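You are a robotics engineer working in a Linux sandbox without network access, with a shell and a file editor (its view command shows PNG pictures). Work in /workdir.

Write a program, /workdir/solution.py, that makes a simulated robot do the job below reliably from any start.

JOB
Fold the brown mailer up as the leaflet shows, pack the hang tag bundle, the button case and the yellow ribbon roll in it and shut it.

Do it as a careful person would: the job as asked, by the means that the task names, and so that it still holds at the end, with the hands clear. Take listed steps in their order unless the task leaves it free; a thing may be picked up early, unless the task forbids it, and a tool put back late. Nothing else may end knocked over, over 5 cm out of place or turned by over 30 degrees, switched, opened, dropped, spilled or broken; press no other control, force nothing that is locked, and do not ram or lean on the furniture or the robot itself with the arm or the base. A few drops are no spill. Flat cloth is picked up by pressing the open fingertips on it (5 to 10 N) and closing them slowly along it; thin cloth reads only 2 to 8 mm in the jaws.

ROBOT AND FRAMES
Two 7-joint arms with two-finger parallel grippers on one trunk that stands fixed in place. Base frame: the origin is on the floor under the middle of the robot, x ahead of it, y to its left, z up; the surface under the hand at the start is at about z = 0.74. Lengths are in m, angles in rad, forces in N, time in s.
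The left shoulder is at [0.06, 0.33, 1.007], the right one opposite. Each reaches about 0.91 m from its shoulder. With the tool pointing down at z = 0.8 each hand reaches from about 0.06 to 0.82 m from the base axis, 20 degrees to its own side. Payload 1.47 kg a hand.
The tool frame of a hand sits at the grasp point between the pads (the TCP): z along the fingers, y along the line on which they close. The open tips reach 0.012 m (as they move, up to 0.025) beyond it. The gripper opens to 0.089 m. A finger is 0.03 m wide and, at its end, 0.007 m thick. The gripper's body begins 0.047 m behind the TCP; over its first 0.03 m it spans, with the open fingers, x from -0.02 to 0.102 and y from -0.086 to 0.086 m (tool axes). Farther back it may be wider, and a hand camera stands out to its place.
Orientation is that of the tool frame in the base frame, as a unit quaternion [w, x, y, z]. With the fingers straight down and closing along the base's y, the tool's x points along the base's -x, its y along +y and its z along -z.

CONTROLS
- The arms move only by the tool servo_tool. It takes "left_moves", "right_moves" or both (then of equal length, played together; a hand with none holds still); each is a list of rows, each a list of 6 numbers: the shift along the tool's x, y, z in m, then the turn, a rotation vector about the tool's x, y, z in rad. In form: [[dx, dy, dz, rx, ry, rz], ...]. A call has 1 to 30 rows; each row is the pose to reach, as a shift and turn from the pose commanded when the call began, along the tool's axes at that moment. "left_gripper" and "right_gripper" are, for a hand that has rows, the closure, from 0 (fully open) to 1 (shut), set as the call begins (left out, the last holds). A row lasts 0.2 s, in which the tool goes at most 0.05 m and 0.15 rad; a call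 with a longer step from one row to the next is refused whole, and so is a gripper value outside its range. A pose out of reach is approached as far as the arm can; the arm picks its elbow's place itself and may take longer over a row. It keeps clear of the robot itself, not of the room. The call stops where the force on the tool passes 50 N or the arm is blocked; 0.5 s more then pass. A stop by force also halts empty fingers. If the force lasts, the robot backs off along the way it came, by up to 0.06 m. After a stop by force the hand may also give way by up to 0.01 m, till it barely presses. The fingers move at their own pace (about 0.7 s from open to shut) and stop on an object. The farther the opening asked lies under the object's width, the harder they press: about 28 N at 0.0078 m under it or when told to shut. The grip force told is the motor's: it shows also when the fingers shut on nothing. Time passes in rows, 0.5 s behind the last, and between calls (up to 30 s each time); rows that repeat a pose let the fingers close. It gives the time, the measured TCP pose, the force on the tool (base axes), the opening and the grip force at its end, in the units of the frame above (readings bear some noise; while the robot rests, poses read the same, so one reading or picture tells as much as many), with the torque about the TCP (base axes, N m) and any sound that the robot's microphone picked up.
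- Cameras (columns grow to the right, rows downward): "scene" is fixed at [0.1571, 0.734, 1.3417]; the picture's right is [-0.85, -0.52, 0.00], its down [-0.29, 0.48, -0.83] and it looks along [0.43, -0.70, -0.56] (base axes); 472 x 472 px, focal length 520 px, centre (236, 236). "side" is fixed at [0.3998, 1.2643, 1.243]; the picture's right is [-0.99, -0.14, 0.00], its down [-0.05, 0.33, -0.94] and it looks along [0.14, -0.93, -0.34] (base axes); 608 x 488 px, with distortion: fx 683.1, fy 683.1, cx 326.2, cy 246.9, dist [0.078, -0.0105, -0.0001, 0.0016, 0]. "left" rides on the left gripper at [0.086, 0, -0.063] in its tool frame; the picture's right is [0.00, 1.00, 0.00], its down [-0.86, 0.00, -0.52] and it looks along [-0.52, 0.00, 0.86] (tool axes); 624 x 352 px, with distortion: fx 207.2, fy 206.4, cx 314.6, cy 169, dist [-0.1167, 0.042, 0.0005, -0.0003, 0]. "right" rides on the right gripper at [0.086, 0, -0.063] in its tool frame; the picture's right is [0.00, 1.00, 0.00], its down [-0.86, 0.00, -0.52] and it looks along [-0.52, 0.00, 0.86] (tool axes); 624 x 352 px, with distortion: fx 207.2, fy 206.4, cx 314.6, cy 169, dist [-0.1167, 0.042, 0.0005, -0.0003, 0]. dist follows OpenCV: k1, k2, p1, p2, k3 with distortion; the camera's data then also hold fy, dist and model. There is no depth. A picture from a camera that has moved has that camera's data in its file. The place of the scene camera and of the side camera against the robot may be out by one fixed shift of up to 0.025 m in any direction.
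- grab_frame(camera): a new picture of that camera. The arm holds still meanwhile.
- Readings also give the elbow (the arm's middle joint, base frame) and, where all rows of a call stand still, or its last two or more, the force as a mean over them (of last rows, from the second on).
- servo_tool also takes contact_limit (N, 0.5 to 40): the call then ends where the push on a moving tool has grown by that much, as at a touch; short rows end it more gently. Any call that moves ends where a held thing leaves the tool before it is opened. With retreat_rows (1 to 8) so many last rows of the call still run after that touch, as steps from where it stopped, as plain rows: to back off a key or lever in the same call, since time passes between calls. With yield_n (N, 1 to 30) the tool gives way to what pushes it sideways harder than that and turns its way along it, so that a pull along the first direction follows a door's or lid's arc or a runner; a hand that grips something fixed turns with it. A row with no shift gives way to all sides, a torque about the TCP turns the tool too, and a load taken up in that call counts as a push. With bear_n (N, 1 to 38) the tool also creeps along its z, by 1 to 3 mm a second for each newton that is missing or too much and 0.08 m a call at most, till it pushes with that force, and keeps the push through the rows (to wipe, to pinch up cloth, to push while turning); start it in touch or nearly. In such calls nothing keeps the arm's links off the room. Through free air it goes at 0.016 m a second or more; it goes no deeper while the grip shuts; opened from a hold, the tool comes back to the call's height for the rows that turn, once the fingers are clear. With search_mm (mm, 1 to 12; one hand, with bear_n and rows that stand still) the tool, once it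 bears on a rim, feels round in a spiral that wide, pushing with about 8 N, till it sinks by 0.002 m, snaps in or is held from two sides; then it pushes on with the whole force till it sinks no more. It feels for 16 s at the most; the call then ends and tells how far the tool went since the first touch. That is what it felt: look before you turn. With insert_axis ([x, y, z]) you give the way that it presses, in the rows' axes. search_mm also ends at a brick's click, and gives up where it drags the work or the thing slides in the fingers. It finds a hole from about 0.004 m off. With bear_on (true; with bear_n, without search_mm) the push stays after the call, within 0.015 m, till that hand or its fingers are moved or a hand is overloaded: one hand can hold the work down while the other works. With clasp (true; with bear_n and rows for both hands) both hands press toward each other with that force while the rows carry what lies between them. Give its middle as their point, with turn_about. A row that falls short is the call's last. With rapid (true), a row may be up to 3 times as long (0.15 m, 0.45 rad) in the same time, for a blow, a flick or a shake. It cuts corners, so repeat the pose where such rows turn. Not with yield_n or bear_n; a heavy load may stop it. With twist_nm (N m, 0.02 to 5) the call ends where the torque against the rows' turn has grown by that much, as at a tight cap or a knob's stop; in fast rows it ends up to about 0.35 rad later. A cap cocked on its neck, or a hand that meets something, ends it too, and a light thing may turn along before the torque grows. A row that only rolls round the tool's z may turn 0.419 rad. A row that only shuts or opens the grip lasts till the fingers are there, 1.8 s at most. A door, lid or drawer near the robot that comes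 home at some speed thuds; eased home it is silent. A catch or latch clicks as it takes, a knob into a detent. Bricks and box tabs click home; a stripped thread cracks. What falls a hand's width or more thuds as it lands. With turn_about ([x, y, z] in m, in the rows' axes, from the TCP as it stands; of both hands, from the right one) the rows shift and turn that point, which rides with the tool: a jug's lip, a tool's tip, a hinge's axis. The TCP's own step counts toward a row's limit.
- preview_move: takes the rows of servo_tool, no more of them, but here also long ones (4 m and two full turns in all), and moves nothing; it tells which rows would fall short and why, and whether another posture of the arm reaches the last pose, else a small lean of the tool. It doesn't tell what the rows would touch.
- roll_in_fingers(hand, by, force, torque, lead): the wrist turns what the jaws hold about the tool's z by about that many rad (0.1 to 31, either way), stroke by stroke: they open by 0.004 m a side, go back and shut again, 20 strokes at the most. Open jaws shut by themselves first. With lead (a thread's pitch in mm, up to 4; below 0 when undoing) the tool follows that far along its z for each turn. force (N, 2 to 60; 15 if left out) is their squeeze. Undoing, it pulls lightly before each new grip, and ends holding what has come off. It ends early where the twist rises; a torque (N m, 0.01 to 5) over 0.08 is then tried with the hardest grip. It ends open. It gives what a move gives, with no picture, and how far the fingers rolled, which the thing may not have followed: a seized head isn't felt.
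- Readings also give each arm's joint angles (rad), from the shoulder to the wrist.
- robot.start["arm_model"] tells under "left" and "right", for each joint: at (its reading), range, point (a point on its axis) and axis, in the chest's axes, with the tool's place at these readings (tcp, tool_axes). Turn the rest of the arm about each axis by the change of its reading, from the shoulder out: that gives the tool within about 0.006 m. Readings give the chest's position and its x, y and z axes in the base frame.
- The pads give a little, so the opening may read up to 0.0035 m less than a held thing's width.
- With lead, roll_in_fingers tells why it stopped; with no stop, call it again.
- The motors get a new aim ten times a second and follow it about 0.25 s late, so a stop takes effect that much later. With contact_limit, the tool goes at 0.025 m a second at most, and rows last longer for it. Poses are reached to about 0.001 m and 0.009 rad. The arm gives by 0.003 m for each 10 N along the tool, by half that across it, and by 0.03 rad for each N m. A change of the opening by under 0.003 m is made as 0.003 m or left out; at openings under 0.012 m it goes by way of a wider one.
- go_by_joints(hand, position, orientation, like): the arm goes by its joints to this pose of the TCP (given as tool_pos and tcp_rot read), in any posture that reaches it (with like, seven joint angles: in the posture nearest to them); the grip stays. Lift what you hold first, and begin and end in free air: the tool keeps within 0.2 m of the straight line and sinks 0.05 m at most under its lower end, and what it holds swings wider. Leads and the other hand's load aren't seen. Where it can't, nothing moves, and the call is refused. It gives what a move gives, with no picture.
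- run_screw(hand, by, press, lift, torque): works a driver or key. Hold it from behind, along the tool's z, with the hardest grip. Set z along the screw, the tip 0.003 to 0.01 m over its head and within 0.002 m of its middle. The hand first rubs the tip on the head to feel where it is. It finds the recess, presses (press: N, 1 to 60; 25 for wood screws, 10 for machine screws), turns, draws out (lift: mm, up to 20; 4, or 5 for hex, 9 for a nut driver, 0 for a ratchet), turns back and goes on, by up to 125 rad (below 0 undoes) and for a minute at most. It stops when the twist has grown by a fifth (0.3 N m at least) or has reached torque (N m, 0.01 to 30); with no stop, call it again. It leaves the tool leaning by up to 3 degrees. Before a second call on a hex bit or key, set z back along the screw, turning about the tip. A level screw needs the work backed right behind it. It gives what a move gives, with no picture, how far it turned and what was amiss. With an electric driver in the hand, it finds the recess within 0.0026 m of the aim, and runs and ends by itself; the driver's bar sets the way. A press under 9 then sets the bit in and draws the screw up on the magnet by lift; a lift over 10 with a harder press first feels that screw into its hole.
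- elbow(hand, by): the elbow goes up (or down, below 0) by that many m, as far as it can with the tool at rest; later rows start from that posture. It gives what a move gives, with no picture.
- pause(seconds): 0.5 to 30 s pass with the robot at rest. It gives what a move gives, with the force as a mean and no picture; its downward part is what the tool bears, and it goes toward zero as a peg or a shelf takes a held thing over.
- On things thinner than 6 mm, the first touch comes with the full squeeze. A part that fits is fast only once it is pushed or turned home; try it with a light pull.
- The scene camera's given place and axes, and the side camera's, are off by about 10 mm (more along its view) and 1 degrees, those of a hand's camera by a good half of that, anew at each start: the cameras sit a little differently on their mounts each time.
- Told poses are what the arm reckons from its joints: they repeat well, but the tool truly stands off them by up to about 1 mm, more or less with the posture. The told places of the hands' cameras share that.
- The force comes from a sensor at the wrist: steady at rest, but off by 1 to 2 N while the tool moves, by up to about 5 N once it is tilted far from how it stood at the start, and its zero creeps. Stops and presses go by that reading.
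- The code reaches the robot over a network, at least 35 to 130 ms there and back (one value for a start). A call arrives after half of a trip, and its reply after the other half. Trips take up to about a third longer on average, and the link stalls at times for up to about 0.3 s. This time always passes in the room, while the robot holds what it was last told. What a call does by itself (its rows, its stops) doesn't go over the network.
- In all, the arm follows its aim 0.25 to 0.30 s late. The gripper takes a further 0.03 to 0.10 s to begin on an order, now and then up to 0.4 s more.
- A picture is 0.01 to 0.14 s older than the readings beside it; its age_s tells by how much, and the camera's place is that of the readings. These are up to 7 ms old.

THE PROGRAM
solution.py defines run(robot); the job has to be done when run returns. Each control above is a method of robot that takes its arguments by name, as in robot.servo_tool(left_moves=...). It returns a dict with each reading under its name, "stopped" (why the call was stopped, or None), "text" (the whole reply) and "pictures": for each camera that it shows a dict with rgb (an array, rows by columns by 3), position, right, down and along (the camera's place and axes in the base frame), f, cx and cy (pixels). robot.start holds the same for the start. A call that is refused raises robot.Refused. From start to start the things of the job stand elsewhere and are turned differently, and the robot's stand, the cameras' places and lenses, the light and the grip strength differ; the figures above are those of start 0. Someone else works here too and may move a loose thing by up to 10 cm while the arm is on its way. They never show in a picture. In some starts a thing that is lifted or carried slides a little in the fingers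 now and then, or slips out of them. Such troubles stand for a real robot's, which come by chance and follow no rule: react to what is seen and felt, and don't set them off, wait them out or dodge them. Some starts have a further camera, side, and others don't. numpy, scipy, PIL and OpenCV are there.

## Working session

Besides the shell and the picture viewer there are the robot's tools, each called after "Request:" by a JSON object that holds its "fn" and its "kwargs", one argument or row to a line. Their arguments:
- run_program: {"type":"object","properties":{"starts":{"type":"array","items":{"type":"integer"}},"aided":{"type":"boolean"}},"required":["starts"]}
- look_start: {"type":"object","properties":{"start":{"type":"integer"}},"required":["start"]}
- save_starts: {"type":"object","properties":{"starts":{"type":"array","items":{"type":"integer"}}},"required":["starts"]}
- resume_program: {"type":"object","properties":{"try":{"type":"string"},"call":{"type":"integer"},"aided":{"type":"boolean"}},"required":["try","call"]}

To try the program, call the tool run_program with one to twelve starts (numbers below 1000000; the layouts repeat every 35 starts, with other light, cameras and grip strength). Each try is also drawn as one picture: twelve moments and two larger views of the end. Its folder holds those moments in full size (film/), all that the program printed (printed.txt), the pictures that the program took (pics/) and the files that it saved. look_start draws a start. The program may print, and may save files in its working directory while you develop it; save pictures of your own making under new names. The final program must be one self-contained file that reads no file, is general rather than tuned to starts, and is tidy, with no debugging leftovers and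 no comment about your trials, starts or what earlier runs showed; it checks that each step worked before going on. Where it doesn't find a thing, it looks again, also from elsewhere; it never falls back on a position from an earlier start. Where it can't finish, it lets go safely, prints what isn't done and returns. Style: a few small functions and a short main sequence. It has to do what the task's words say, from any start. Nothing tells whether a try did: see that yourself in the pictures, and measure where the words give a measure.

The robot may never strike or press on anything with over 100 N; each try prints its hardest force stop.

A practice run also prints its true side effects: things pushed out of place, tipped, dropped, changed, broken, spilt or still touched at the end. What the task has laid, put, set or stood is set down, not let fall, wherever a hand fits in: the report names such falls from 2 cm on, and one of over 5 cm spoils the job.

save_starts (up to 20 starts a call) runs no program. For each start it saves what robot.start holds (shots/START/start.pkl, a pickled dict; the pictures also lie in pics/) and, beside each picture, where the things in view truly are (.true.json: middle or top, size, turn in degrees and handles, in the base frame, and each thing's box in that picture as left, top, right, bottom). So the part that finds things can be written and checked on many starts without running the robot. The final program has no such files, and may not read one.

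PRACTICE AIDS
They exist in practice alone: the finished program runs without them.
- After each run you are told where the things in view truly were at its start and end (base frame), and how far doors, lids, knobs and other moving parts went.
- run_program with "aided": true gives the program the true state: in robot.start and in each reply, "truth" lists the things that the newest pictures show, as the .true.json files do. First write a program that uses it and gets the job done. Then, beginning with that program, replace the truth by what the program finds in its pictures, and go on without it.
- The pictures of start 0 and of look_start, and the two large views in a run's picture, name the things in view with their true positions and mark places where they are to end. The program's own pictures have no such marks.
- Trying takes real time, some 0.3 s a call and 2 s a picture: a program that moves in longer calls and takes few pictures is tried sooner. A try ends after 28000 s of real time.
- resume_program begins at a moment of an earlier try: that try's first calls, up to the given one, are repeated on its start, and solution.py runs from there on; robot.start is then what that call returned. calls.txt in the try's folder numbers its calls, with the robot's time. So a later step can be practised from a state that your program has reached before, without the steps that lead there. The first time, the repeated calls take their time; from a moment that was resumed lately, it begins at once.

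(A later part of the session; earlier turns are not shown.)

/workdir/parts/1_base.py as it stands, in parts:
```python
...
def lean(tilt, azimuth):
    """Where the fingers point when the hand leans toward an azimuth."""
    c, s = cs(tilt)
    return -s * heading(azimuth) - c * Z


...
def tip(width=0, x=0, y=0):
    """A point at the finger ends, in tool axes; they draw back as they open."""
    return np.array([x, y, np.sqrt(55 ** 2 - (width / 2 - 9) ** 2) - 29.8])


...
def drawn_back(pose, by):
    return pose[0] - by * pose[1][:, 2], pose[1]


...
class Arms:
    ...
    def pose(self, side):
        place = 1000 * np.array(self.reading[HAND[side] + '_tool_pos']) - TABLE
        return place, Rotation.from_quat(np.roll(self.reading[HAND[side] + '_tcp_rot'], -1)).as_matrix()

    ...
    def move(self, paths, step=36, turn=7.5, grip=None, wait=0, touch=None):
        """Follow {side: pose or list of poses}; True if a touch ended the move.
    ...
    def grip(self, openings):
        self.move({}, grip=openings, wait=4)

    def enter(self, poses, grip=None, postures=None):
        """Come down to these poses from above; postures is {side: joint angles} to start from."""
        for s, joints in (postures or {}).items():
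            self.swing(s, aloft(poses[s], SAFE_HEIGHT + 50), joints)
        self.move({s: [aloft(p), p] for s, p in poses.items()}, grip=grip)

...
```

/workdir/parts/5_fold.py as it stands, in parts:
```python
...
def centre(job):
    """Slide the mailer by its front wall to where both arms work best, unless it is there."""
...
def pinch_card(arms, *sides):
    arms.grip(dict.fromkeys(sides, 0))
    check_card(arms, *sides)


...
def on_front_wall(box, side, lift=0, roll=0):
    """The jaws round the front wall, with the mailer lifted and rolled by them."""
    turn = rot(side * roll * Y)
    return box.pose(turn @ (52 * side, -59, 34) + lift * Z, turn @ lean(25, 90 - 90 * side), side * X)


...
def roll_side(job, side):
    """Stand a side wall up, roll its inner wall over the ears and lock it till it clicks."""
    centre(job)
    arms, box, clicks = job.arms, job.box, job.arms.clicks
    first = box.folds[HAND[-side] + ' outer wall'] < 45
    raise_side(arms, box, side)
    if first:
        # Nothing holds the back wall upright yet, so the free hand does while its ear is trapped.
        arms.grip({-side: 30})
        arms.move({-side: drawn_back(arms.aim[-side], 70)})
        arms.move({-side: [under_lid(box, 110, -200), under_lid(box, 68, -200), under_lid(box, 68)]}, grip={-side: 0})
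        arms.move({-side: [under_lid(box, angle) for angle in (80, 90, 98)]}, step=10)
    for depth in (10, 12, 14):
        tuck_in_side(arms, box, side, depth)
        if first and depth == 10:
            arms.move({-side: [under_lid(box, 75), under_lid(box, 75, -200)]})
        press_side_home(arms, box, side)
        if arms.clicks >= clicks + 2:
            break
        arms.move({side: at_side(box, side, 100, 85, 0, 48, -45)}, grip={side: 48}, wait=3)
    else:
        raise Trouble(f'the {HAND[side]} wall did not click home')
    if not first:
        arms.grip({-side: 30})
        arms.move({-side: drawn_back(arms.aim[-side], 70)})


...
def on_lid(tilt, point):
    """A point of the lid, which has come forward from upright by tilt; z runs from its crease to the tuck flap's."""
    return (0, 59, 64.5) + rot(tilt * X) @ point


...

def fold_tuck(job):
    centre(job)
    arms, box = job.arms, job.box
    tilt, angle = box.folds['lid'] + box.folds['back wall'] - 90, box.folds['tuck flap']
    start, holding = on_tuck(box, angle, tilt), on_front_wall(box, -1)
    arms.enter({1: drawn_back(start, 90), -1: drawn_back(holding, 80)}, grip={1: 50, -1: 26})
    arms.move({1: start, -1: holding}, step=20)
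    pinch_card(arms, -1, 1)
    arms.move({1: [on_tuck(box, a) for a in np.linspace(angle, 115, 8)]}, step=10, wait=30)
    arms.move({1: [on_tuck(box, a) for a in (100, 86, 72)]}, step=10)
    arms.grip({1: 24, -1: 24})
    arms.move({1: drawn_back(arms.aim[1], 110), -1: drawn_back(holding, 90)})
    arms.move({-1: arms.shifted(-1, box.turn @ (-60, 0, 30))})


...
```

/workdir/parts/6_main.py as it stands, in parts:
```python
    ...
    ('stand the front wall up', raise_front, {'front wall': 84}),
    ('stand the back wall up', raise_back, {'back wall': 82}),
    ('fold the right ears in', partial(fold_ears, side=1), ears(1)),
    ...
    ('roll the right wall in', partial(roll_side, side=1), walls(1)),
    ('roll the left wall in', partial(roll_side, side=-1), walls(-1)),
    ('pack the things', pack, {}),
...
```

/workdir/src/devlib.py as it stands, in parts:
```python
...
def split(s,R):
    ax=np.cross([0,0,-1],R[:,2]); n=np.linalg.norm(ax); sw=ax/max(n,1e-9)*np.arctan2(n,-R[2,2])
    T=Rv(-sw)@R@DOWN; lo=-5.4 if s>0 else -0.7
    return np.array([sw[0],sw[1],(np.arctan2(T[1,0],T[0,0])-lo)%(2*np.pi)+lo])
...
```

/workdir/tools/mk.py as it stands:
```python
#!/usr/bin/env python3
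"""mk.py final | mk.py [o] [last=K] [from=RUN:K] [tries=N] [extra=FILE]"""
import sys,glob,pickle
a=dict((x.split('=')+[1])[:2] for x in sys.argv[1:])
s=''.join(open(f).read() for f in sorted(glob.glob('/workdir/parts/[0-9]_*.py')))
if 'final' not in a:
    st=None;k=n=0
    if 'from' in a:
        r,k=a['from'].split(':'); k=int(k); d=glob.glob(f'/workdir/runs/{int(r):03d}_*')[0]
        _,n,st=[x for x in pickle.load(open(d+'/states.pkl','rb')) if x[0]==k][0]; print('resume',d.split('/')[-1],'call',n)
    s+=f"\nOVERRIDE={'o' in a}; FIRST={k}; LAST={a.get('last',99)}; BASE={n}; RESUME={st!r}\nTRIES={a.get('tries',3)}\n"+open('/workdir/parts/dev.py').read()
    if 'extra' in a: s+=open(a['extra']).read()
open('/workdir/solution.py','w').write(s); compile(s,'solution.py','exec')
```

```bash
cd /workdir; sed -n '/== 7/,$p' runs/052_start32/log.txt | cut -c1-260
```

```text
== 7 roll the right wall in after call 194 clock 458.8 real 747
   swing right [-2.   1.   2.   2.6 -0.2  0.3  0.4] 464.2
#196 raise_side:955 l[-82 -59  98]F[ 0.4 -0.1 -0.1]w40 r[267 -16  76]F[-0.7 -0.2  0.2]w0 m[0 0]y1t0 B72 F80
#197 raise_side:957 l[-52 -59  34]F[ 0.4 -0.2  0.1]w40 r[258 -16  27]F[-0.5  0.3  0.3]w0 m[0 0]y0t0 B72 F80
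#198 pinch_card:800 l[-52 -59  33]F[0.4 0.  0.2]w3 r[258 -16  27]F[-0.4  0.3  0.1]w0 m[-1  0]y0t0 B71 F90
#199 raise_side:959 l[-56 -59  61]F[ 0.2  0.4 -0.1]w3 r[258 -16  27]F[-0.6  0.6  0.4]w0 m[ 0 -1]y-0t12 B71 F81 Lo4
#200 raise_side:961 l[-56 -59  61]F[0.3 0.2 0. ]w3 r[211 -16  27]F[-0.4  0.2  0.1]w0 m[ 0 -1]y-0t12 B71 F81 Lo5
#201 raise_side:962 l[-52 -59  34]F[-0.1  0.1  0.6]w3 r[207 -15  46]F[-0.6  0.3 -0.9]w0 m[-1  1]y0t1 B71 F89 Ri7 Ro20 Rt8
#202 raise_side:963 l[-52 -59  34]F[-0.9 -0.2  0.1]w3 r[108 -16 102]F[-0.1  0.4  0.4]w0 m[-1  0]y0t1 F89 eRF89 Ri5 Ro84 Rt5
#203 raise_side:964 l[-52 -59  34]F[-0.4 -0.  -0.2]w3 r[124 -16  78]F[-0.1  0.3  0.5]w47 m[-1  1]y0t1 F89 eRF89 Ri4 Ro84 Rt4
#204 raise_side:965 l[-53 -59  33]F[-2.7 -0.4 -1.5]w3 r[ 81 -14  71]F[1.6 0.6 4.8]w48 m[-3  1]y0t0 F90 eRB100 eRF90 Ri17 Ro90 Rt60
#205 roll_side:997 l[-52 -59  33]F[ 0.2 -0.1 -0.2]w30 r[ 80 -15  71]F[ 1.3 -0.3  3.8]w48 m[-3  1]y0t0 F90 eRB100 eRF90 Ri16 Ro90 Rt60
#206 roll_side:998 l[-82 -59  98]F[0.2 0.2 0.1]w30 r[ 80 -15  71]F[ 1.2 -0.3  3.9]w48 m[-4  1]y0t0 B71 F90 eRB100 eRF90 Ri16 Ro90 Rt61
#208 roll_side:999 l[-47 157 176]F[ 0.6 -0.1  0.3]w0 r[ 79 -15  70]F[ 0.4 -0.3  3.4]w48 m[-13   3]y-0t0 B72 F89 eRB100 eRF90 Ri14 Ro90 Rt61
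#209 roll_side:1000 l[-48  47 201]F[0.7 0.5 0.1]w0 r[ 79 -15  70]F[-0.2  0.4  3.2]w48 m[-13   2]y1t0 B90 eRB90 eRF90 Ri12 Ro90 Rt64
#210 tuck_in_side:971 l[-48  47 200]F[0.5 0.2 0.1]w0 r[71 -9 32]F[-1.4 -0.6  1.9]w48 m[-13   3]y1t0 B91 eRB90 eRF90 Ri48 Ro90 Rt97
#211 tuck_in_side:973 l[-48  47 200]F[ 0.6  0.3 -0.1]w0 r[77 -9 26]F[-1.1 -0.8  1.4]w38 m[0 1]y3t0 B90 eRB90 eRF90 Ri48 Ro90 Rt98
#212 tuck_in_side:973 l[-48  47 200]F[0.5 0.2 0.2]w0 r[81 -9 22]F[-0.1 -0.   2.7]w29 m[-2  1]y3t0 B90 eRB90 eRF90 Ri60 Ro90 Rt98
#213 tuck_in_side:973 l[-48  47 200]F[0.4 0.3 0.1]w0 r[81 -9 22]F[-0.9 -0.9  3.9]w26 m[-2  2]y3t0 B91 eRB90 eRF90 Ri64 Ro89 Rt97
#214 tuck_in_side:973 l[-48  47 200]F[0.3 0.1 0.3]w0 r[84 -9 22]F[-1.7 -0.6  4.2]w23 m[-1  2]y3t0 B91 eRB90 eRF89 Ri77 Ro89 Rt88
#215 tuck_in_side:973 l[-48  47 200]F[0.3 0.2 0.1]w0 r[89 -9 25]F[ 0.4 -0.4  0.8]w17 m[2 3]y2t1 B91 eRB90 eRF89 Ri96 Ro89 Rt75
#216 tuck_in_side:974 l[-48  47 200]F[0.6 0.4 0.3]w0 r[89 -9 25]F[-0.6 -0.7  0.3]w10 m[0 4]y1t1 B91 eRB90 eRF90 Ri109 Ro90 Rt70
#217 tuck_in_side:975 l[-48  47 201]F[0.1 0.5 0. ]w0 r[89 -8 23]F[ 2.3 -3.8 12.8]w10 m[0 5]y1t0 B91 eRB90 eRF90 Ri109 Ro90 Rt69
#218 tuck_in_side:976 l[-48  47 200]F[0.5 0.1 0.2]w0 r[89 -8 23]F[-0.1 -0.3  0.1]w24 m[-1  3]y2t0 B91 eRB90 eRF90 Ri109 Ro90 Rt70
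#219 roll_side:1004 l[-199  127  188]F[ 0.4 -0.2  0.3]w0 r[89 -8 23]F[-0.2  0.1  0.1]w24 m[-1  3]y2t0 B91 eRB90 eRF90 Ri109 Ro90 Rt70
#220 press_side_home:983 l[-200  127  188]F[0.4 0.2 0.1]w0 r[ 90 -38  95]F[-0.2  0.1  0.2]w24 m[-1  3]y2t0 B91 eRB90 eRF90 Ri109 Ro90 Rt70
#221 press_side_home:984 l[-200  127  188]F[ 0.3 -0.1  0.2]w0 r[88 10 77]F[-0.2 -0.1  0.1]w0 m[-1  3]y2t0 B91 eRB90 eRF90 Ri109 Ro90 Rt70
#222 press_side_home:985 l[-200  126  188]F[0.5 0.1 0.3]w0 r[87 10 74]F[ 1.8 -3.7 18.9]w0 m[-1  3]y2t0 B91 eRB90 eRF90 Ri109 Ro90 Rt70
#223 press_side_home:986 l[-200  127  188]F[0.6 0.1 0. ]w0 r[101 -49 105]F[ 0.2  0.3 -0.2]w0 m[-1  3]y2t0 B91 eRB90 eRF90 Ri109 Ro90 Rt70
#224 roll_side:1008 l[-200  127  188]F[0.6 0.2 0.2]w0 r[ 75 -33  94]F[-0.3  0.1 -0.1]w48 m[-1  3]y2t0 B91 eRB90 eRF90 Ri109 Ro90 Rt70
#225 tuck_in_side:971 l[-200  127  188]F[ 0.6 -0.1  0. ]w0 r[72 -9 32]F[-0.4  0.1  0.1]w48 m[-1  3]y2t0 B91 eRB90 eRF90 Ri109 Ro90 Rt70
#226 tuck_in_side:973 l[-200  127  188]F[ 0.6 -0.2  0.2]w0 r[77 -9 26]F[-0.5 -0.4 -0.2]w38 m[-4  3]y1t0 B91 eRB90 eRF90 Ri109 Ro90 Rt70
#227 tuck_in_side:973 l[-200  127  188]F[ 0.7 -0.2  0.2]w0 r[80 -9 22]F[-0.4 -0.3  0.1]w29 m[-4  3]y1t0 B91 eRB90 eRF90 Ri109 Ro90 Rt70
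#228 tuck_in_side:973 l[-200  127  188]F[ 0.7 -0.2  0.1]w0 r[83 -8 19]F[-0.4 -0.3  0.5]w24 m[-4  3]y1t0 B91 eRB90 eRF90 Ri109 Ro90 Rt70
#229 tuck_in_side:973 l[-200  127  188]F[0.6 0.  0.1]w0 r[87 -9 19]F[-0.3 -0.  -0.1]w17 m[-4  3]y1t0 B91 eRB90 eRF90 Ri109 Ro90 Rt70
#230 tuck_in_side:973 l[-200  127  188]F[ 0.7 -0.2  0.2]w0 r[90 -9 26]F[-0.4 -0.5  0.2]w12 m[-1  3]y2t0 B91 eRB90 eRF90 Ri109 Ro90 Rt69
#231 tuck_in_side:974 l[-200  127  188]F[ 0.8 -0.1  0.2]w0 r[90 -9 26]F[-0.2 -0.5  0. ]w10 m[0 4]y1t0 B91 eRB90 eRF90 Ri110 Ro90 Rt70
   heard click, click
#232 tuck_in_side:975 l[-200  126  188]F[0.6 0.1 0.3]w0 r[89 -8 24]F[ 2.9 -5.9 18.7]w10 m[-1  6]y1t0 B91 F87 eRB90 eRF90 Ri100 Ro90 Rt80
#233 tuck_in_side:976 l[-200  127  188]F[0.6 0.2 0.1]w0 r[89 -8 24]F[-0.2 -0.1  0. ]w24 m[-1  5]y-0t0 B91 F88 eRB90 eRF90 Ri99 Ro90 Rt80
#234 press_side_home:983 l[-200  127  188]F[0.5 0.1 0. ]w0 r[ 90 -39  93]F[-0.2 -0.   0. ]w24 m[-1  5]y-0t0 B91 F88 eRB90 eRF90 Ri99 Ro90 Rt80
#235 press_side_home:984 l[-200  127  188]F[ 0.4 -0.1  0. ]w0 r[88 10 77]F[-0.5 -0.2  0.5]w0 m[-2  6]y1t0 B91 F88 eRB90 eRF90 Ri99 Ro90 Rt80
#236 press_side_home:985 l[-200  126  188]F[ 0.5 -0.1  0. ]w0 r[87 10 72]F[ 2.  -4.7 18. ]w0 m[-2  6]y1t0 B91 F88 eRB90 eRF90 Ri95 Ro90 Rt85
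#237 press_side_home:986 l[-200  127  188]F[ 0.7 -0.1 -0.2]w0 r[101 -50 105]F[-0.4  0.1 -0.1]w0 m[-2  6]y1t0 B91 F88 eRB90 eRF90 Ri95 Ro90 Rt85
   swing right [ 0.4  0.2  0.   1.4 -0.   1.5  2. ] 565.6
  look (560,25,-91) o0.90 err[-2.2 -1.2]-0.6 Rt89/85 Ro91/90 Ri90/95 eRB85/90
== 8 roll the left wall in after call 244 clock 569.0 real 944
   swing left [-2.   1.1  1.9  2.5 -0.2  0.4  0.3] 577.0
#246 raise_side:955 l[-267  -16   75]F[ 0.5 -0.1 -0.3]w0 r[ 82 -59  97]F[-0.3 -0.6  0.1]w39 m[0 0]y0t0 F88
#247 raise_side:957 l[-257  -16   27]F[ 0.5 -0.3 -0.3]w0 r[ 52 -58  35]F[-0.5 -0.3  0.3]w39 m[0 0]y0t0 B91 F88
#248 pinch_card:800 l[-257  -16   27]F[ 0.7 -0.3 -0.2]w0 r[ 52 -59  34]F[-0.6 -0.1  0. ]w3 m[0 1]y0t0 B91 F90
#249 raise_side:959 l[-257  -16   27]F[ 0.6 -0.2 -0.1]w0 r[ 55 -59  61]F[-0.3 -0.2 -0.8]w3 m[0 0]y0t8 B91 F90
#250 raise_side:961 l[-211  -16   28]F[ 0.5 -0.1 -0.1]w0 r[ 56 -59  61]F[-0.3 -0.1 -0.7]w3 m[0 0]y0t8 B91 F90
#251 raise_side:962 l[-207  -15   46]F[ 0.4  0.2 -1. ]w0 r[ 52 -58  35]F[ 0.1 -0.9  0.4]w3 m[0 1]y0t0 B91 F90 Li7 Lo21 Lt8
#252 raise_side:963 l[-116  -12  103]F[-7.2  3.2  0.4]w0 r[ 63 -55  36]F[7.4 0.5 1.7]w3 m[11  6]y-2t4 F91 Li-10 wL3 Lo76 Lt-7
#253 raise_side:964 l[-126  -15   80]F[-3.5  0.   0.5]w48 r[ 55 -56  38]F[5.7 0.1 7.2]w3 m[1 4]y-1t7 F90 eLB89 Li-7 Lo75 Lt-6
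#254 raise_side:965 l[-96  -8  77]F[-29.   -1.9  13.5]w45 r[ 67 -50  39]F[21.8  0.5 11. ]w4 m[19 12]y-4t18 F90 eLB89 Li-9 Lo85 Lt-26
#255 tuck_in_side:971 l[-89  -7  34]F[-24.6  -4.3   5.9]w44 r[ 73 -51  29]F[23.9  4.  -3.5]w4 m[48 11]y-6t2 F89 eLB115 eLF156 Li7 Lo92 Lt38
#256 tuck_in_side:973 l[-86  -8  32]F[-16.8  -6.1  10.8]w35 r[ 68 -53  29]F[17.8  4.1 -5.8]w5 m[47  9]y-6t1 F89 eLB110 eLF137 Li8 Lo92 Lt41
#257 tuck_in_side:973 l[-86  -8  29]F[-12.1  -6.8  15. ]w28 r[ 65 -53  30]F[14.3  4.8 -4.5]w5 m[46 10]y-6t2 F90 eLB103 eLF119 Li10 Lo91 Lt44
#258 tuck_in_side:973 l[-85  -8  29]F[-7.2 -5.5 16.4]w22 r[ 63 -53  31]F[11.2  5.  -3.3]w5 m[44 10]y-6t2 F90 eLB101 eLF112 Li11 Lo91 Lt46
#259 tuck_in_side:973 l[-85  -9  29]F[-3.8 -6.1 15.9]w16 r[ 60 -53  32]F[ 7.5  5.6 -3.4]w5 m[41  9]y-6t2 F90 eLB96 eLF102 Li11 Lo91 Lt48
#260 tuck_in_side:973 l[-88 -11  29]F[-1.8 -6.   6.4]w12 r[ 57 -54  33]F[ 3.7  6.  -3.4]w5 m[37  8]y-6t2 F90 eLB93 eLF95 Li10 Lo90 Lt51
#261 tuck_in_side:974 l[-88 -11  29]F[-1.1 -5.6  5.7]w5 r[ 55 -54  33]F[ 2.3  5.9 -2.8]w4 m[33  7]y-3t2 F89 eLB92 eLF93 Li10 Lo90 Lt56
#262 tuck_in_side:975 l[-89  -9  25]F[-3.4 -4.8 16. ]w4 r[ 56 -54  32]F[ 2.5  6.2 -4.6]w3 m[33  7]y-3t2 F89 eLB92 eLF93 Li8 Lo90 Lt62
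#263 tuck_in_side:976 l[-94 -10  29]F[-7.2 -1.   2.7]w22 r[ 56 -58  33]F[ 6.8  0.2 -1.3]w3 m[31  2]y-1t2 F89 eLB92 eLF92 Li5 Lo90 Lt54
#264 press_side_home:983 l[-90 -39  95]F[-0.2 -0.2  0.2]w24 r[ 51 -59  33]F[-0.  -0.4 -0.8]w3 m[24  0]y0t2 F90 wL8 Lo80 Lt36
#265 press_side_home:984 l[-89  10  78]F[-0.5 -0.2  3.4]w0 r[ 52 -59  33]F[ 0.4  0.2 -2.9]w3 m[25  0]y0t2 F88 Li4 wL8 Lo75 Lt45
#266 press_side_home:985 l[-88  10  67]F[-1.5 -2.1  9.6]w0 r[ 52 -59  33]F[-0.2  0.4 -4.2]w3 m[26  0]y0t2 F87 eLB89 wL8 Lo81 Lt46
#267 press_side_home:986 l[-100  -50  105]F[-0.1 -0.4  0. ]w0 r[ 52 -59  34]F[ 0.2  0.1 -0.5]w3 m[25  0]y-0t2 B88 F87 Lo64 Lt34
#268 roll_side:1008 l[-76 -32  94]F[-1.  -0.5  1.4]w48 r[ 52 -59  33]F[ 1.1  0.1 -1.3]w3 m[26  0]y0t3 F87 Li5 wL8 Lo90 Lt51
#269 tuck_in_side:971 l[-63 -12  36]F[ 9.6 -2.5  3.9]w53 r[ 45 -60  34]F[-9.5  2.5 -3.7]w3 m[19 -1]y0t3 F87 eLB89 Li62 Lo89 Lt98
#270 tuck_in_side:973 l[-63 -12  32]F[14.6 -2.3  6.5]w48 r[ 42 -61  35]F[-13.9   1.4  -3.5]w3 m[16 -2]y0t2 F87 eLB90 Li63 Lo89 Lt98
#271 tuck_in_side:973 l[-65 -11  30]F[17.5 -1.1  8.7]w48 r[ 40 -62  35]F[-15.7   1.   -3.4]w3 m[15 -2]y0t3 F87 eLB90 Li63 Lo89 Lt98
#272 tuck_in_side:973 l[-67 -11  29]F[19.3 -0.9  8.2]w49 r[ 39 -62  35]F[-17.4   0.7  -3. ]w3 m[14 -2]y0t3 F87 eLB89 Li63 Lo89 Lt98
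#273 tuck_in_side:973 l[-69 -12  28]F[20.7 -1.3  7. ]w49 r[ 37 -62  36]F[-19.3   1.1  -2.7]w3 m[11 -2]y1t3 F88 eLB89 Li63 Lo89 Lt98
#274 tuck_in_side:973 l[-71 -14  29]F[21.4 -1.6  0.8]w49 r[ 35 -63  37]F[-21.7   1.   -1.2]w3 m[ 8 -4]y1t3 F88 eLB89 Li63 Lo89 Lt98
#275 tuck_in_side:974 l[-71 -14  29]F[21.7 -1.6  0.6]w49 r[ 35 -63  37]F[-21.7   1.1  -1. ]w3 m[ 8 -4]y1t3 F88 eLB89 Li63 Lo89 Lt98
#276 tuck_in_side:975 l[-72 -12  20]F[20.8  1.3  4.1]w51 r[ 35 -64  37]F[-20.4  -0.8  -1.2]w3 m[ 8 -5]y2t3 F88 eLB89 Li63 Lo89 Lt98
#277 tuck_in_side:976 l[-59 -11  19]F[ 3.3  3.1 -0.2]w50 r[ 47 -62  35]F[-2.9 -3.2  0.9]w3 m[21 -3]y1t3 F90 eLB90 Li64 Lo89 Lt98
   ! servo_tool stopped in row 3 (left hand): the held thing left the tool; the commanded pose is now the measured one
#279 press_side_home:983 l[-89 -39  93]F[ 0.1 -0.2 -0.2]w24 r[ 51 -60  33]F[ 0.2 -0.5 -0.9]w3 m[23 -1]y0t1 F90 Li36 wL8 Lo54 Lt59
#280 press_side_home:984 l[-88  10  77]F[-0.1  0.4  0.4]w0 r[ 51 -60  33]F[ 0.3 -0.8 -1.3]w3 m[23 -1]y0t1 F90 Li41 wL8 Lo48 Lt70
#281 press_side_home:985 l[-89  10  67]F[-1.7 -1.8 10.2]w0 r[ 51 -60  32]F[ 0.7 -1.  -4.7]w3 m[24 -1]y0t2 F89 Li41 wL8 Lo45 Lt78
#282 press_side_home:986 l[-99 -50 105]F[ 0.2 -0.1 -0.3]w0 r[ 51 -59  34]F[-0.3 -0.6 -0.6]w3 m[23  0]y0t1 F89 Li36 wL8 Lo46 Lt58
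#283 roll_side:1008 l[-76 -32  94]F[-0.  -0.1  0. ]w48 r[ 51 -60  34]F[-0.4 -0.4 -0.7]w3 m[23  0]y0t1 F89 Li39 wL8 Lo57 Lt66
#284 tuck_in_side:971 l[-79  -4  43]F[-8.8  5.5 13.1]w67 r[ 57 -58  32]F[ 9.2 -1.6 -1.8]w3 m[31  1]y-1t2 F90 eLB106 eLF107 Li26 wL8 Lo58 Lt87
#285 tuck_in_side:973 l[-79  -6  41]F[-4.9  5.2 16.2]w68 r[ 57 -59  32]F[ 8.  -1.5 -1.8]w3 m[30  0]y-0t2 F90 eLB107 eLF108 Li33 wL8 Lo58 Lt82
#286 tuck_in_side:973 l[-80  -6  40]F[-2.1  4.7 20.6]w69 r[ 56 -60  32]F[ 7.2 -0.9 -2. ]w3 m[29  0]y0t2 F90 eLB107 eLF107 Li41 wL8 Lo59 Lt74
#287 tuck_in_side:973 l[-80  -6  39]F[-0.1  3.9 22.2]w69 r[ 55 -60  32]F[ 6.1 -0.9 -2.3]w3 m[29  0]y0t2 F90 eLB106 eLF106 Li45 wL8 Lo59 Lt71
#288 tuck_in_side:973 l[-82  -7  39]F[ 1.9  3.6 21.8]w70 r[ 54 -60  32]F[ 4.  -0.6 -2.2]w3 m[27 -1]y0t2 F90 eLB104 eLF104 Li47 wL8 Lo59 Lt69
#289 tuck_in_side:973 l[-86 -10  39]F[ 2.2  1.9 13.7]w70 r[ 51 -61  32]F[-0.1 -2.8 -3.4]w3 m[24 -2]y0t2 F90 eLB102 eLF102 Li47 wL8 Lo59 Lt69
#290 tuck_in_side:974 l[-87  -9  40]F[ 1.2  1.5 14.2]w69 r[ 50 -61  32]F[-1.1 -2.4 -4.7]w3 m[23 -2]y1t2 F90 eLB97 eLF97 Li48 wL8 Lo58 Lt69
#291 tuck_in_side:975 l[-86  -8  37]F[-3.2 -0.6 31.2]w74 r[ 51 -60  32]F[ 0.2 -0.6 -7.5]w3 m[23 -1]y1t2 F90 eLB101 eLF101 Li63 wL8 Lo60 Lt54
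#292 tuck_in_side:976 l[-86  -6  42]F[-1.6 -2.5  7.2]w68 r[ 52 -59  33]F[ 1.2  1.5 -3.5]w3 m[26  0]y-1t2 F90 Li40 wL8 Lo56 Lt76
   ! servo_tool stopped in row 3 (left hand): the held thing left the tool; the commanded pose is now the measured one
#294 press_side_home:983 l[-90 -39  91]F[ 0.1 -0.3  0.3]w24 r[ 51 -60  34]F[-0.  -0.5 -0.7]w3 m[24 -1]y0t2 F90 Li35 wL8 Lo54 Lt60
#295 press_side_home:984 l[-88  10  76]F[-0.1 -0.1  0.4]w0 r[ 51 -60  34]F[ 0.1 -0.7 -1.4]w3 m[24 -1]y0t2 F90 Li39 wL8 Lo47 Lt68
#296 press_side_home:985 l[-88  10  66]F[-0.8 -1.8  7.8]w0 r[ 51 -60  33]F[-0.1  0.3 -3.1]w3 m[24  0]y0t2 F89 Li43 wL8 Lo43 Lt77
#297 press_side_home:986 l[-100  -50  105]F[ 0.3 -0.2  0. ]w0 r[ 51 -60  34]F[-0.  -0.7 -0.6]w3 m[24 -1]y0t2 F90 Li35 wL8 Lo44 Lt58
#298 roll_side:1008 l[-76 -32  94]F[ 0.1 -0.2 -0.1]w48 r[ 51 -60  34]F[-0.  -0.2 -0.8]w3 m[24 -1]y0t2 F89 Li38 wL8 Lo55 Lt66
  #298 TROUBLE the left wall did not click home
#299 let_go:245 l[-76 -34  96]F[ 0.2  0.1 -0.1]w64 r[ 51 -60  33]F[-0.  -0.4  0.2]w19 m[23  0]y1t0 F89 Li35 wL8 Lo52 Lt58
#300 let_go:248 l[-77 -75 153]F[ 0.1  0.1 -0.2]w64 r[ 81 -61  97]F[-0.5 -0.2 -0.2]w19 m[23  0]y1t0 F89 Li35 Lt58 lid0
   swing left [ 0.3  0.2 -0.   1.4 -0.   1.5  1.9] 704.0
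  look (561,3,-89) o0.94 err[-1.4 -0.3]-0.5 wL-0/8 lid7/0 Li87/35 Lt80/58
#307 let_go:245 m[0 0]y0t0 
end real 1279
```

View /workdir/start0/pics/000_scene.png

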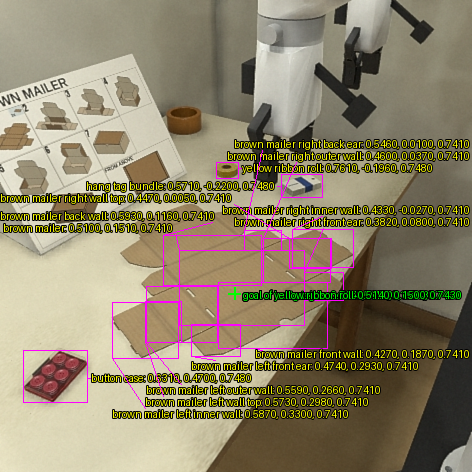

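```bash
cd /workdir; for d in runs/052_*; do echo $d; sed -n '/== 7/,/== 8/p' $d/log.txt | grep -E "heard|tuck_in_side:97[45]|press_side_home:985|==" | sed -E 's/l\[[^]]*\]F\[[^]]*\]w[0-9]+ //' | cut -c1-170; done
```

```text
runs/052_start13
== 7 roll the right wall in after call 211 clock 490.3 real 856
#233 tuck_in_side:974 r[90 -9 25]F[ 0.2 -1.3 -0.2]w10 m[0 4]y0t1 B91 eRB90 eRF90 Ri109 Ro90 Rt72
#234 tuck_in_side:975 r[89 -8 22]F[ 2.9 -3.2 13.2]w10 m[-1  5]y0t0 B91 lid11 eRB90 eRF90 Ri106 Ro90 Rt74
   heard click, click
#239 press_side_home:985 r[87 10 72]F[ 3.  -4.9 20.6]w0 m[-1  4]y1t0 B91 F88 eRB90 eRF90 Ri95 Ro90 Rt84
== 8 roll the left wall in after call 247 clock 572.8 real 1024
runs/052_start26
== 7 roll the right wall in after call 217 clock 507.6 real 845
#239 tuck_in_side:974 r[90 -9 26]F[ 0.6 -0.8 -0.6]w11 m[0 3]y1t1 B91 Ri109 Ro90 Rt70
#240 tuck_in_side:975 r[89 -8 23]F[ 3.8 -3.5 13.5]w11 m[-1  4]y1t0 B91 Ri109 Ro90 Rt70
#245 press_side_home:985 r[88 10 74]F[ 5.  -5.3 22.6]w0 m[-2  3]y1t0 B91 Ri108 Ro90 Rt70
#254 tuck_in_side:974 r[90 -9 25]F[ 0.5 -0.2 -0.5]w10 m[-1  5]y0t0 B91 Ri110 Ro90 Rt70
   heard click, click
#255 tuck_in_side:975 r[90 -7 20]F[ 1.9 -1.4 10.8]w10 m[-1  6]y0t0 B91 F88 Ri100 Ro90 Rt80
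#259 press_side_home:985 r[87 10 72]F[ 3.  -3.1 17.6]w0 m[-2  6]y0t0 B91 F88 Ri95 Ro90 Rt86
== 8 roll the left wall in after call 269 clock 617.7 real 1054
runs/052_start32
== 7 roll the right wall in after call 194 clock 458.8 real 747
#216 tuck_in_side:974 r[89 -9 25]F[-0.6 -0.7  0.3]w10 m[0 4]y1t1 B91 eRB90 eRF90 Ri109 Ro90 Rt70
#217 tuck_in_side:975 r[89 -8 23]F[ 2.3 -3.8 12.8]w10 m[0 5]y1t0 B91 eRB90 eRF90 Ri109 Ro90 Rt69
#222 press_side_home:985 r[87 10 74]F[ 1.8 -3.7 18.9]w0 m[-1  3]y2t0 B91 eRB90 eRF90 Ri109 Ro90 Rt70
#231 tuck_in_side:974 r[90 -9 26]F[-0.2 -0.5  0. ]w10 m[0 4]y1t0 B91 eRB90 eRF90 Ri110 Ro90 Rt70
   heard click, click
#232 tuck_in_side:975 r[89 -8 24]F[ 2.9 -5.9 18.7]w10 m[-1  6]y1t0 B91 F87 eRB90 eRF90 Ri100 Ro90 Rt80
#236 press_side_home:985 r[87 10 72]F[ 2.  -4.7 18. ]w0 m[-2  6]y1t0 B91 F88 eRB90 eRF90 Ri95 Ro90 Rt85
== 8 roll the left wall in after call 244 clock 569.0 real 944
runs/052_start33
== 7 roll the right wall in after call 197 clock 448.7 real 769
#219 tuck_in_side:974 r[ 90 -10  25]F[ 1.  -1.1 -1.6]w10 m[-1  3]y0t1 B91 eRF90 Ri109 Ro90 Rt71
#220 tuck_in_side:975 r[90 -9 22]F[ 3.9 -4.5 13.2]w10 m[-1  3]y0t0 B91 eRF90 Ri108 Ro90 Rt72
   heard click, click
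#225 press_side_home:985 r[87  9 72]F[ 3.4 -3.9 17.4]w0 m[-2  3]y1t0 B91 F88 eRF90 Ri98 Ro90 Rt81
== 8 roll the left wall in after call 234 clock 537.2 real 941
runs/052_start6
== 7 roll the right wall in after call 206 clock 505.5 real 871
#228 tuck_in_side:974 r[90 -8 25]F[-0.5 -0.9 -0.5]w11 m[-1  3]y1t0 B91 eRB90 eRF90 Ri109 Ro90 Rt70
#229 tuck_in_side:975 r[90 -8 24]F[ 1.9 -2.9 14.9]w11 m[-1  3]y1t0 B91 eRB90 eRF90 Ri109 Ro90 Rt70
#234 press_side_home:985 r[88 10 73]F[ 4.2 -5.4 20.5]w0 m[-2  3]y1t0 B91 eRB90 eRF90 Ri109 Ro90 Rt70
#243 tuck_in_side:974 r[90 -9 26]F[-0.4 -0.8 -0.7]w10 m[-1  4]y1t0 B91 eRB90 eRF90 Ri110 Ro90 Rt70
   heard click, click
#244 tuck_in_side:975 r[90 -7 22]F[ 2.3 -3.1 12.4]w10 m[-2  5]y-0t0 B91 F87 eRB90 eRF90 Ri100 Ro90 Rt80
#248 press_side_home:985 r[87 10 71]F[ 2.7 -5.  17.3]w0 m[-2  5]y-0t0 B91 F88 eRB90 eRF90 Ri95 Ro90 Rt85
== 8 roll the left wall in after call 257 clock 618.0 real 1081
```

```bash
cd /workdir; cat tools/mock.py; cat tools/scan3.py; grep -h "== " runs/052_start32/log.txt
```

```text
"""Kinematic mock of the robot: least-norm IK along the rows."""
import sys,glob,pickle,numpy as np
sys.path.insert(0,'/workdir/tools')
from kin import Arm,rodr,swivel,at_swivel
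exec(''.join(open(f).read() for f in sorted(glob.glob('/workdir/parts/[0-9]_*.py'))),globals())
np.set_printoptions(precision=2,suppress=True,linewidth=200)
class Mock:
    class Refused(Exception): pass
    def __init__(m,start=33):
        m.start=pickle.load(open(f'/workdir/shots/{start}/start.pkl','rb'))
        m.A={h:Arm(m.start['arm_model'][h]) for h in('left','right')}; m.q={h:np.array(m.start[h+'_joint angles']) for h in m.A}
        m.cmd={h:m.A[h].fk(m.q[h])[:2] for h in m.A}; m.trace=[]; m.rows=0; m.w={h:.089 for h in m.A}; m.gbj=0; m.swings=[]
        m.start={**m.start,**m.rd()}
    def rd(m):
        r=dict(stopped=None,text='',heard=None)
        for h in m.A:
            p,R=m.cmd[h]; r[h+'_tool_pos']=p; r[h+'_tcp_rot']=np.roll(Rotation.from_matrix(R).as_quat(),1); r[h+'_joint angles']=m.q[h]; r[h+'_gripper_width']=m.w[h]; r[h+'_wrist_force']=np.zeros(3)
        return r
    def where(m):
        f=sys._getframe(1)
        while f.f_code.co_name in('where','servo_tool','go_by_joints','call','play','move','grip','enter','swing','<dictcomp>','press_down','pinch_card'): f=f.f_back
        return f'{f.f_code.co_name}:{f.f_lineno}'
    def servo_tool(m,**k):
        w=m.where()
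        for h in m.A:
            if h+'_moves' not in k: continue
            if h+'_gripper' in k: m.w[h]=.089*(1-k[h+'_gripper'])
            p0,R0=m.cmd[h]; last=None
            for row in k[h+'_moves']:
                if row==last: continue
                last=row; p,R=p0+R0@row[:3],R0@Rotation.from_rotvec(row[3:]).as_matrix(); q0=m.q[h]
                m.q[h],e=m.A[h].ik(q0,p,R); m.trace.append((w,h,m.q[h],e,np.abs(m.q[h]-q0).max()))
            m.cmd[h]=p,R
        m.rows+=len(k.get('left_moves') or k['right_moves'])+2.5+.6
        r=m.rd()
        if k.get('contact_limit')==3.5: r['stopped']='as was asked'
        if 'press_side_home' in w: r['heard']='click'
        return r
    def go_by_joints(m,hand,position,orientation,like):
        p,R=np.array(position),Rotation.from_quat(np.roll(orientation,-1)).as_matrix(); q=np.array(like,float)
        for i in range(4): q,e=m.A[hand].ik(q,p,R,it=60,null=lambda q:0.5*(like-q))
        q0=m.q[hand]; P=[m.A[hand].fk(q0+t*(q-q0)) for t in np.linspace(0,1,21)]; T=np.array([x[0] for x in P])*1e3-TABLE
        low=min((x[0]+x[1]@c)[2] for x in P for c in np.array([(0,.05,.025),(0,-.05,.025),(.11,0,-.06),(0,.09,-.06),(0,-.09,-.06)]))*1e3-740
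        m.swings.append(f'{hand} {m.where()} {T[0].round()}->{T[10].round()}->{T[-1].round()} low{low:.0f} dq{np.abs(q-q0).max():.1f}')
        m.trace.append((m.where()+'G',hand,q,e,0)); m.q[hand]=q; m.cmd[hand]=p,R; m.rows+=12; m.gbj+=1
        return m.rd()
def check_card(*a): pass
def check_held(*a): pass
def _look(self,folds=None):
    self.arms.withdraw(self.box.place); self.box=self.box.moved(folds=folds)
Job.look=_look
def state(k,edge=315,dx=0,dy=0,dyaw=0):
    f={}
    for s in STEPS[:k]: f.update(s[2])
    b=at_edge(edge) if k<5 else Mailer(max(490,edge+85),MIDDLE,-90)
    return b.moved((dx,dy),dyaw,f)
def step(k,edge=315,fn=None,**kw):
    m=Mock(); job=Job(m); job.edge=edge; job.box=state(k,edge,**kw); job.arms.withdraw(job.box.place); m.trace=[]; m.rows=0; m.swings=[]
    (fn or STEPS[k][1])(job); job.look(STEPS[k][2]); return m
def show(m,hands=('left','right')):
    for h in hands:
        T=[t for t in m.trace if t[1]==h]
        for i,t in enumerate(T):
            if i+1==len(T) or T[i+1][0]!=t[0]:
                S=[u for u in T if u[0]==t[0]]
                print(h[0],t[0].ljust(22),t[2],f'sw{swivel(m.A[h],t[2],1 if h=="right" else -1):.0f} dq{max(u[4] for u in S):.2f}','ERR%.3f'%max(u[3] for u in S) if max(u[3] for u in S)>1e-3 else '')
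def margin(m,h):
    T=[t for t in m.trace if t[1]==h]; lim=m.A[h].lim
    if not T: return '-'
    M=np.array([np.minimum(t[2]-lim[:,0],lim[:,1]-t[2]) for t in T]); i,j=np.unravel_index(M.argmin(),M.shape); k=np.argmax([t[4] for t in T])
    return f"{h[0]}: j{j+1} {M.min():.2f}@{T[i][0]} dq{T[k][4]:.2f}@{T[k][0]}"+(' ERR%.3f'%max(t[3] for t in T) if max(t[3] for t in T)>1e-3 else '')
if __name__=='__main__':
    m=step(int(sys.argv[1]),*map(int,sys.argv[2:])); show(m); print(m.rows*.2,'s',*m.swings,sep='\n')
import mock; from mock import *
def elb(m,h):
    T=[t for t in m.trace if t[1]==h]
    if not T: return ''
    E=np.array([m.A[h].fk(t[2])[3][3] for t in T])*1e3-TABLE
    return f' elb z{E[:,2].min():.0f} y{np.abs(E[:,1]).min():.0f}'
if __name__=='__main__':
  for k in map(int,sys.argv[1].split(',')):
    for e,dx,dy,dw in (((265,0,0,0),(365,0,0,0),(465,0,0,0)) if k<5 else ((315,-20,20,5),(315,15,-20,-5),(465,0,0,0))):
        m=step(k,e,dx=dx,dy=dy,dyaw=dw); W=[t for t in m.trace if 'withdraw' in t[0] and t[3]>1e-3]; m.trace=[t for t in m.trace if 'withdraw' not in t[0]]
        print(k,e,margin(m,'left'),elb(m,'left'),'|',margin(m,'right'),elb(m,'right'),'W!'+W[0][1] if W else '',f'{m.rows*.2:.0f}s')
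== 0 make room after call 0 clock 0.0 real 0
== 1 crease the front wall after call 56 clock 105.2 real 140
== 2 crease the back wall after call 84 clock 173.6 real 261
== 3 stand the front wall up after call 102 clock 217.0 real 336
== 4 stand the back wall up after call 118 clock 262.6 real 406
== 5 fold the right ears in after call 136 clock 313.7 real 488
== 6 fold the left ears in after call 170 clock 394.9 real 628
== 7 roll the right wall in after call 194 clock 458.8 real 747
== 8 roll the left wall in after call 244 clock 569.0 real 944
```

```bash
cd /workdir; python3 - <<'E'
import re
p='parts/5_fold.py'; s=open(p).read()
s=s.replace('''def fold_tuck(job):
''','''def bend_lid_back(job):
    """Take the forward set out of the lid, whose wing would be in the way of the second side wall."""
    centre(job)
    arms, box = job.arms, job.box

    def before_lid(tilt):
        return box.pose(on_lid(tilt, (-35, -1.5, 95)), lean(45, -90), Y, tip(0, 15))

    holding = on_front_wall(box, 1)
    arms.enter({1: drawn_back(holding, 70), -1: before_lid(40)}, grip={1: 40, -1: 0})
    arms.move({1: holding}, step=15)
    pinch_card(arms, 1)
    arms.move({-1: [before_lid(tilt) for tilt in (15, 0, -12, -24)]}, step=10, wait=25)
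    arms.move({-1: [before_lid(tilt) for tilt in (-5, 15, 40)]}, step=15)
    arms.grip({1: 30})
    arms.move({1: drawn_back(holding, 70)})


def fold_tuck(job):
''')
s=s.replace("for depth in (10, 12, 14):","for depth in (12, 13, 14, 15):").replace("if first and depth == 10:","if first and depth == 12:")
open(p,'w').write(s)
p='parts/6_main.py'; s=open(p).read()
s=s.replace("raise_back, {'back wall': 82})","raise_back, {'back wall': 82, 'lid': 9})")
s=s.replace("    ('roll the left wall in'","    ('bend the lid back', bend_lid_back, {'lid': -2}),\n    ('roll the left wall in'")
open(p,'w').write(s)
p='tools/mk.py'; s=open(p).read()
s=s.replace("""r,k=a['from'].split(':'); k=int(k); d=glob.glob(f'/workdir/runs/{int(r):03d}_*')[0]""","""r,k=a['from'].split(':'); k=int(k); r,_,z=r.partition('s'); d=glob.glob(f'/workdir/runs/{int(r):03d}_start{z or "*"}')[0]""")
open(p,'w').write(s)
E
cd tools; python3 scan3.py 8,9,11,12,13; python3 mock.py 8; cd ..; tools/mk.py o from=52s32:8 tries=1
```

```text
8 315 l: j4 0.66@bend_lid_back:1054 dq0.15@bend_lid_back:1054  elb z546 y295 | r: j7 0.66@centre:793 dq0.11@bend_lid_back:1060  elb z520 y230  44s
8 315 l: j4 0.66@bend_lid_back:1054 dq0.14@bend_lid_back:1054  elb z546 y287 | r: j7 0.62@centre:791 dq0.11@bend_lid_back:1060  elb z519 y233  44s
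8 465 l: j4 0.82@bend_lid_back:1054 dq0.13@bend_lid_back:1054  elb z529 y265 | r: j4 0.93@bend_lid_back:1054 dq0.09@bend_lid_back:1060  elb z524 y264  31s
9 315 l: j4 0.24@raise_side:963 dq0.15@press_side_home:983  elb z337 y262 | r: j7 0.66@centre:793 dq0.17@raise_side:955  elb z520 y230  66s
9 315 l: j4 0.24@raise_side:963 dq0.15@press_side_home:983  elb z337 y262 | r: j7 0.62@centre:791 dq0.17@raise_side:955  elb z519 y233  66s
9 465 l: j4 0.44@raise_side:963 dq0.18@tuck_in_side:971  elb z326 y234 | r: j4 0.93@roll_side:1013 dq0.19@raise_side:955  elb z524 y264  53s
11 315 l: j4 0.66@fold_tuck:1075 dq0.09@fold_tuck:1068  elb z547 y285 | r: j4 0.58@fold_tuck:1074 dq0.13@fold_tuck:1071  elb z503 y230  45s
11 315 l: j4 0.66@fold_tuck:1075 dq0.09@fold_tuck:1068  elb z547 y278 | r: j4 0.58@fold_tuck:1074 dq0.13@fold_tuck:1071  elb z503 y233  45s
11 465 l: j4 0.87@fold_tuck:1075 dq0.09@fold_tuck:1068  elb z531 y264 | r: j4 0.79@fold_tuck:1074 dq0.13@fold_tuck:1071  elb z480 y291  32s
12 315 l: j4 0.21@release_wing:1081 dq0.25@release_wing:1081  elb z242 y474 | r: j4 0.24@release_wing:1081 dq0.21@release_wing:1081  elb z254 y230  76s
12 315 l: j4 0.21@release_wing:1081 dq0.25@release_wing:1081  elb z242 y474 | r: j4 0.24@release_wing:1081 dq0.21@release_wing:1081  elb z254 y233  77s
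12 465 l: j5 0.23@release_wing:1081 dq0.22@release_wing:1081  elb z247 y482 | r: j4 0.38@release_wing:1081 dq0.19@release_wing:1081  elb z255 y265  61s
13 315 -  | r: j4 0.87@shut:1114 dq0.12@shut:1110  elb z526 y248  37s
13 315 -  | r: j4 0.91@shut:1114 dq0.12@shut:1110  elb z525 y255  35s
13 465 -  | r: j4 1.04@shut:1114 dq0.11@shut:1110  elb z495 y247  36s
l bend_lid_back:1054     [ 0.31 -0.02  0.37  2.49 -1.53  0.46  2.05] sw-0 dq0.14 
l bend_lid_back:1057     [ 0.25  0.18  0.3   2.22 -1.51  0.41  1.87] sw3 dq0.03 
l bend_lid_back:1058     [ 0.31 -0.02  0.37  2.49 -1.53  0.46  2.05] sw-0 dq0.04 
l withdraw:234           [ 0.34 -0.06  0.03  1.72  0.    1.47  1.94] sw-0 dq0.14 
l withdraw:241           [ 0.34 -0.06  0.03  1.72  0.    1.47  1.94] sw-0 dq0.00 
r bend_lid_back:1054     [ 0.51  0.02 -0.01  2.42  0.72  0.6   1.5 ] sw-0 dq0.08 
r bend_lid_back:1055     [0.55 0.23 0.06 2.38 0.91 0.44 1.36] sw1 dq0.04 
r bend_lid_back:1056     [0.55 0.23 0.06 2.38 0.91 0.44 1.36] sw1 dq0.00 
r bend_lid_back:1059     [0.55 0.23 0.06 2.38 0.91 0.44 1.36] sw1 dq0.00 
r bend_lid_back:1060     [ 0.52  0.02 -0.02  2.42  0.72  0.6   1.5 ] sw-0 dq0.11 
r withdraw:234           [ 0.46  0.01  0.01  1.64 -0.    1.48  2.03] sw-0 dq0.08 
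r withdraw:241           [ 0.46  0.01  0.01  1.64 -0.    1.48  2.03] sw-0 dq0.00 
30.639999999999993
s
resume 052_start32 call 244
```

```bash
cd /workdir; grep -l "no way" runs/05*/log.txt; for f in $(grep -l "no way" runs/05*/log.txt); do grep -B7 -A3 "no way" $f | cut -c1-330 | head -30; done; grep -h -B3 -A12 "in the way" runs/05*/log.txt | cut -c1-220 | head -40
```

```text
runs/052_start33/log.txt
#269 press_side_home:984 l[-74  -1  75]F[ 14.6 -16.4  -0.5]w11 r[ 44 -48  42]F[-15.9  17.6   4. ]w5 m[16 14]y-6t6 eLB90 eLF90 Li96 wL7 Lo90 Lt83
#270 press_side_home:985 l[-73  -1  68]F[ 11.2 -20.8  12.5]w11 r[ 46 -48  39]F[-14.7  19.2  -2.3]w5 m[19 15]y-5t5 eLB90 eLF90 Li96 wL7 Lo90 Lt84
#271 press_side_home:986 l[-89 -48 104]F[17.8  6.7 -9.7]w12 r[ 35 -66  41]F[-20.1  -5.6   9.7]w4 m[-17 -11]y6t12 F88 eLB90 eLF90 Li96 Lo90 Lt83
#272 roll_side:1012 l[-95 -48 106]F[ 9.9  4.2 -3.2]w12 r[ 44 -64  34]F[-10.9  -3.4   2.4]w29 m[-23  -9]y7t11 F89 eLB90 eLF90 Li95 Lo90 Lt84
#273 roll_side:1013 l[-82 -48 111]F[25.1  5.   2.9]w11 r[ 65 -69  94]F[-26.4  -3.9  -3.8]w29 m[10 -8]y3t6 F89 eLB90 eLF90 Li96 Lo90 Lt84
   ! servo_tool stopped in row 9 (left hand): the force on the tool passed its limit at 60 N (the readings are from after the stop); the commanded pose is now the measured one
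  #274 TROUBLE a move was cut short: stopped in row 9 (left hand): the force on the tool passed its limit at 60 N (the readings are from after the stop); the commanded pose is now the measured one
  #274 TROUBLE the robot refused a call: it found no way there; nothing moved
   heard thud
#275 let_go:245 m[-34 -46]y34t0 Li95 wL7 Lo90 Lt84 lid0
   swing left [ 0.  -0.   0.3  1.7  0.   1.5  1.9] 630.3
#13 pick_up:604 r[361 -66  39]F[ 0.1 -0.3 -0.5]w89 m[ 1 -1]y0t0  @[ 541 -212    9]y-124t0
   ! servo_tool stopped in row 7 (right hand): the force on the tool changed by as much as was asked; the commanded pose now lies on the row's line, as far along as the tool got
#14 pick_up:605 r[361 -66  20]F[-0.1 -0.2  0.4]w89 m[ 1 -1]y0t0  @[ 527 -204    8]y-124t0
  #14 TROUBLE something is in the way of the yellow ribbon roll
#15 let_go:245 r[361 -66  20]F[-0.1 -0.3  0.1]w89 m[ 1 -1]y0t0 
#16 let_go:248 r[349 -65  89]F[-0.1 -0.2 -0.4]w89 m[ 1 -1]y0t0 
   swing left [ 0.   0.1  0.2  1.5 -0.   1.5  1.7] 45.9
#21 pick_up:598 r[360 -65 112]F[-0.3  0.1  0.2]w89 m[ 1 -1]y0t0  @[ 527 -204    8]y-124t0
  #22 TROUBLE the yellow ribbon roll is not where it was
#23 let_go:245 r[360 -66 112]F[-0.4 -0.  -0.1]w89 m[ 1 -1]y0t0 
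#24 let_go:248 r[348 -65 181]F[-0.3 -0.1 -0.4]w89 m[ 1 -1]y0t0 
   swing left [ 0.   0.1  0.2  1.5 -0.   1.5  1.7] 65.4
#29 pick_up:598 r[ 320 -119  113]F[-0.2 -0.6  0.3]w89 m[ 1 -1]y0t0  @[ 527 -204    8]y-124t0
#31 pick_up:604 r[ 319 -121   39]F[-0.4  0.4 -0.3]w89 m[ 1 -1]y0t0  @[ 527 -204    8]y-124t0
#32 pick_up:605 r[ 320 -120   15]F[-0.3 -0.1 -0.2]w89 m[ 1 -1]y0t0  @[ 527 -204    8]y-124t0
#33 pick_up:607 r[ 322 -121    5]F[-0.2 -0.2 -0.3]w53 m[ 1 -1]y0t0  @[ 527 -204    9]y-125t0
```

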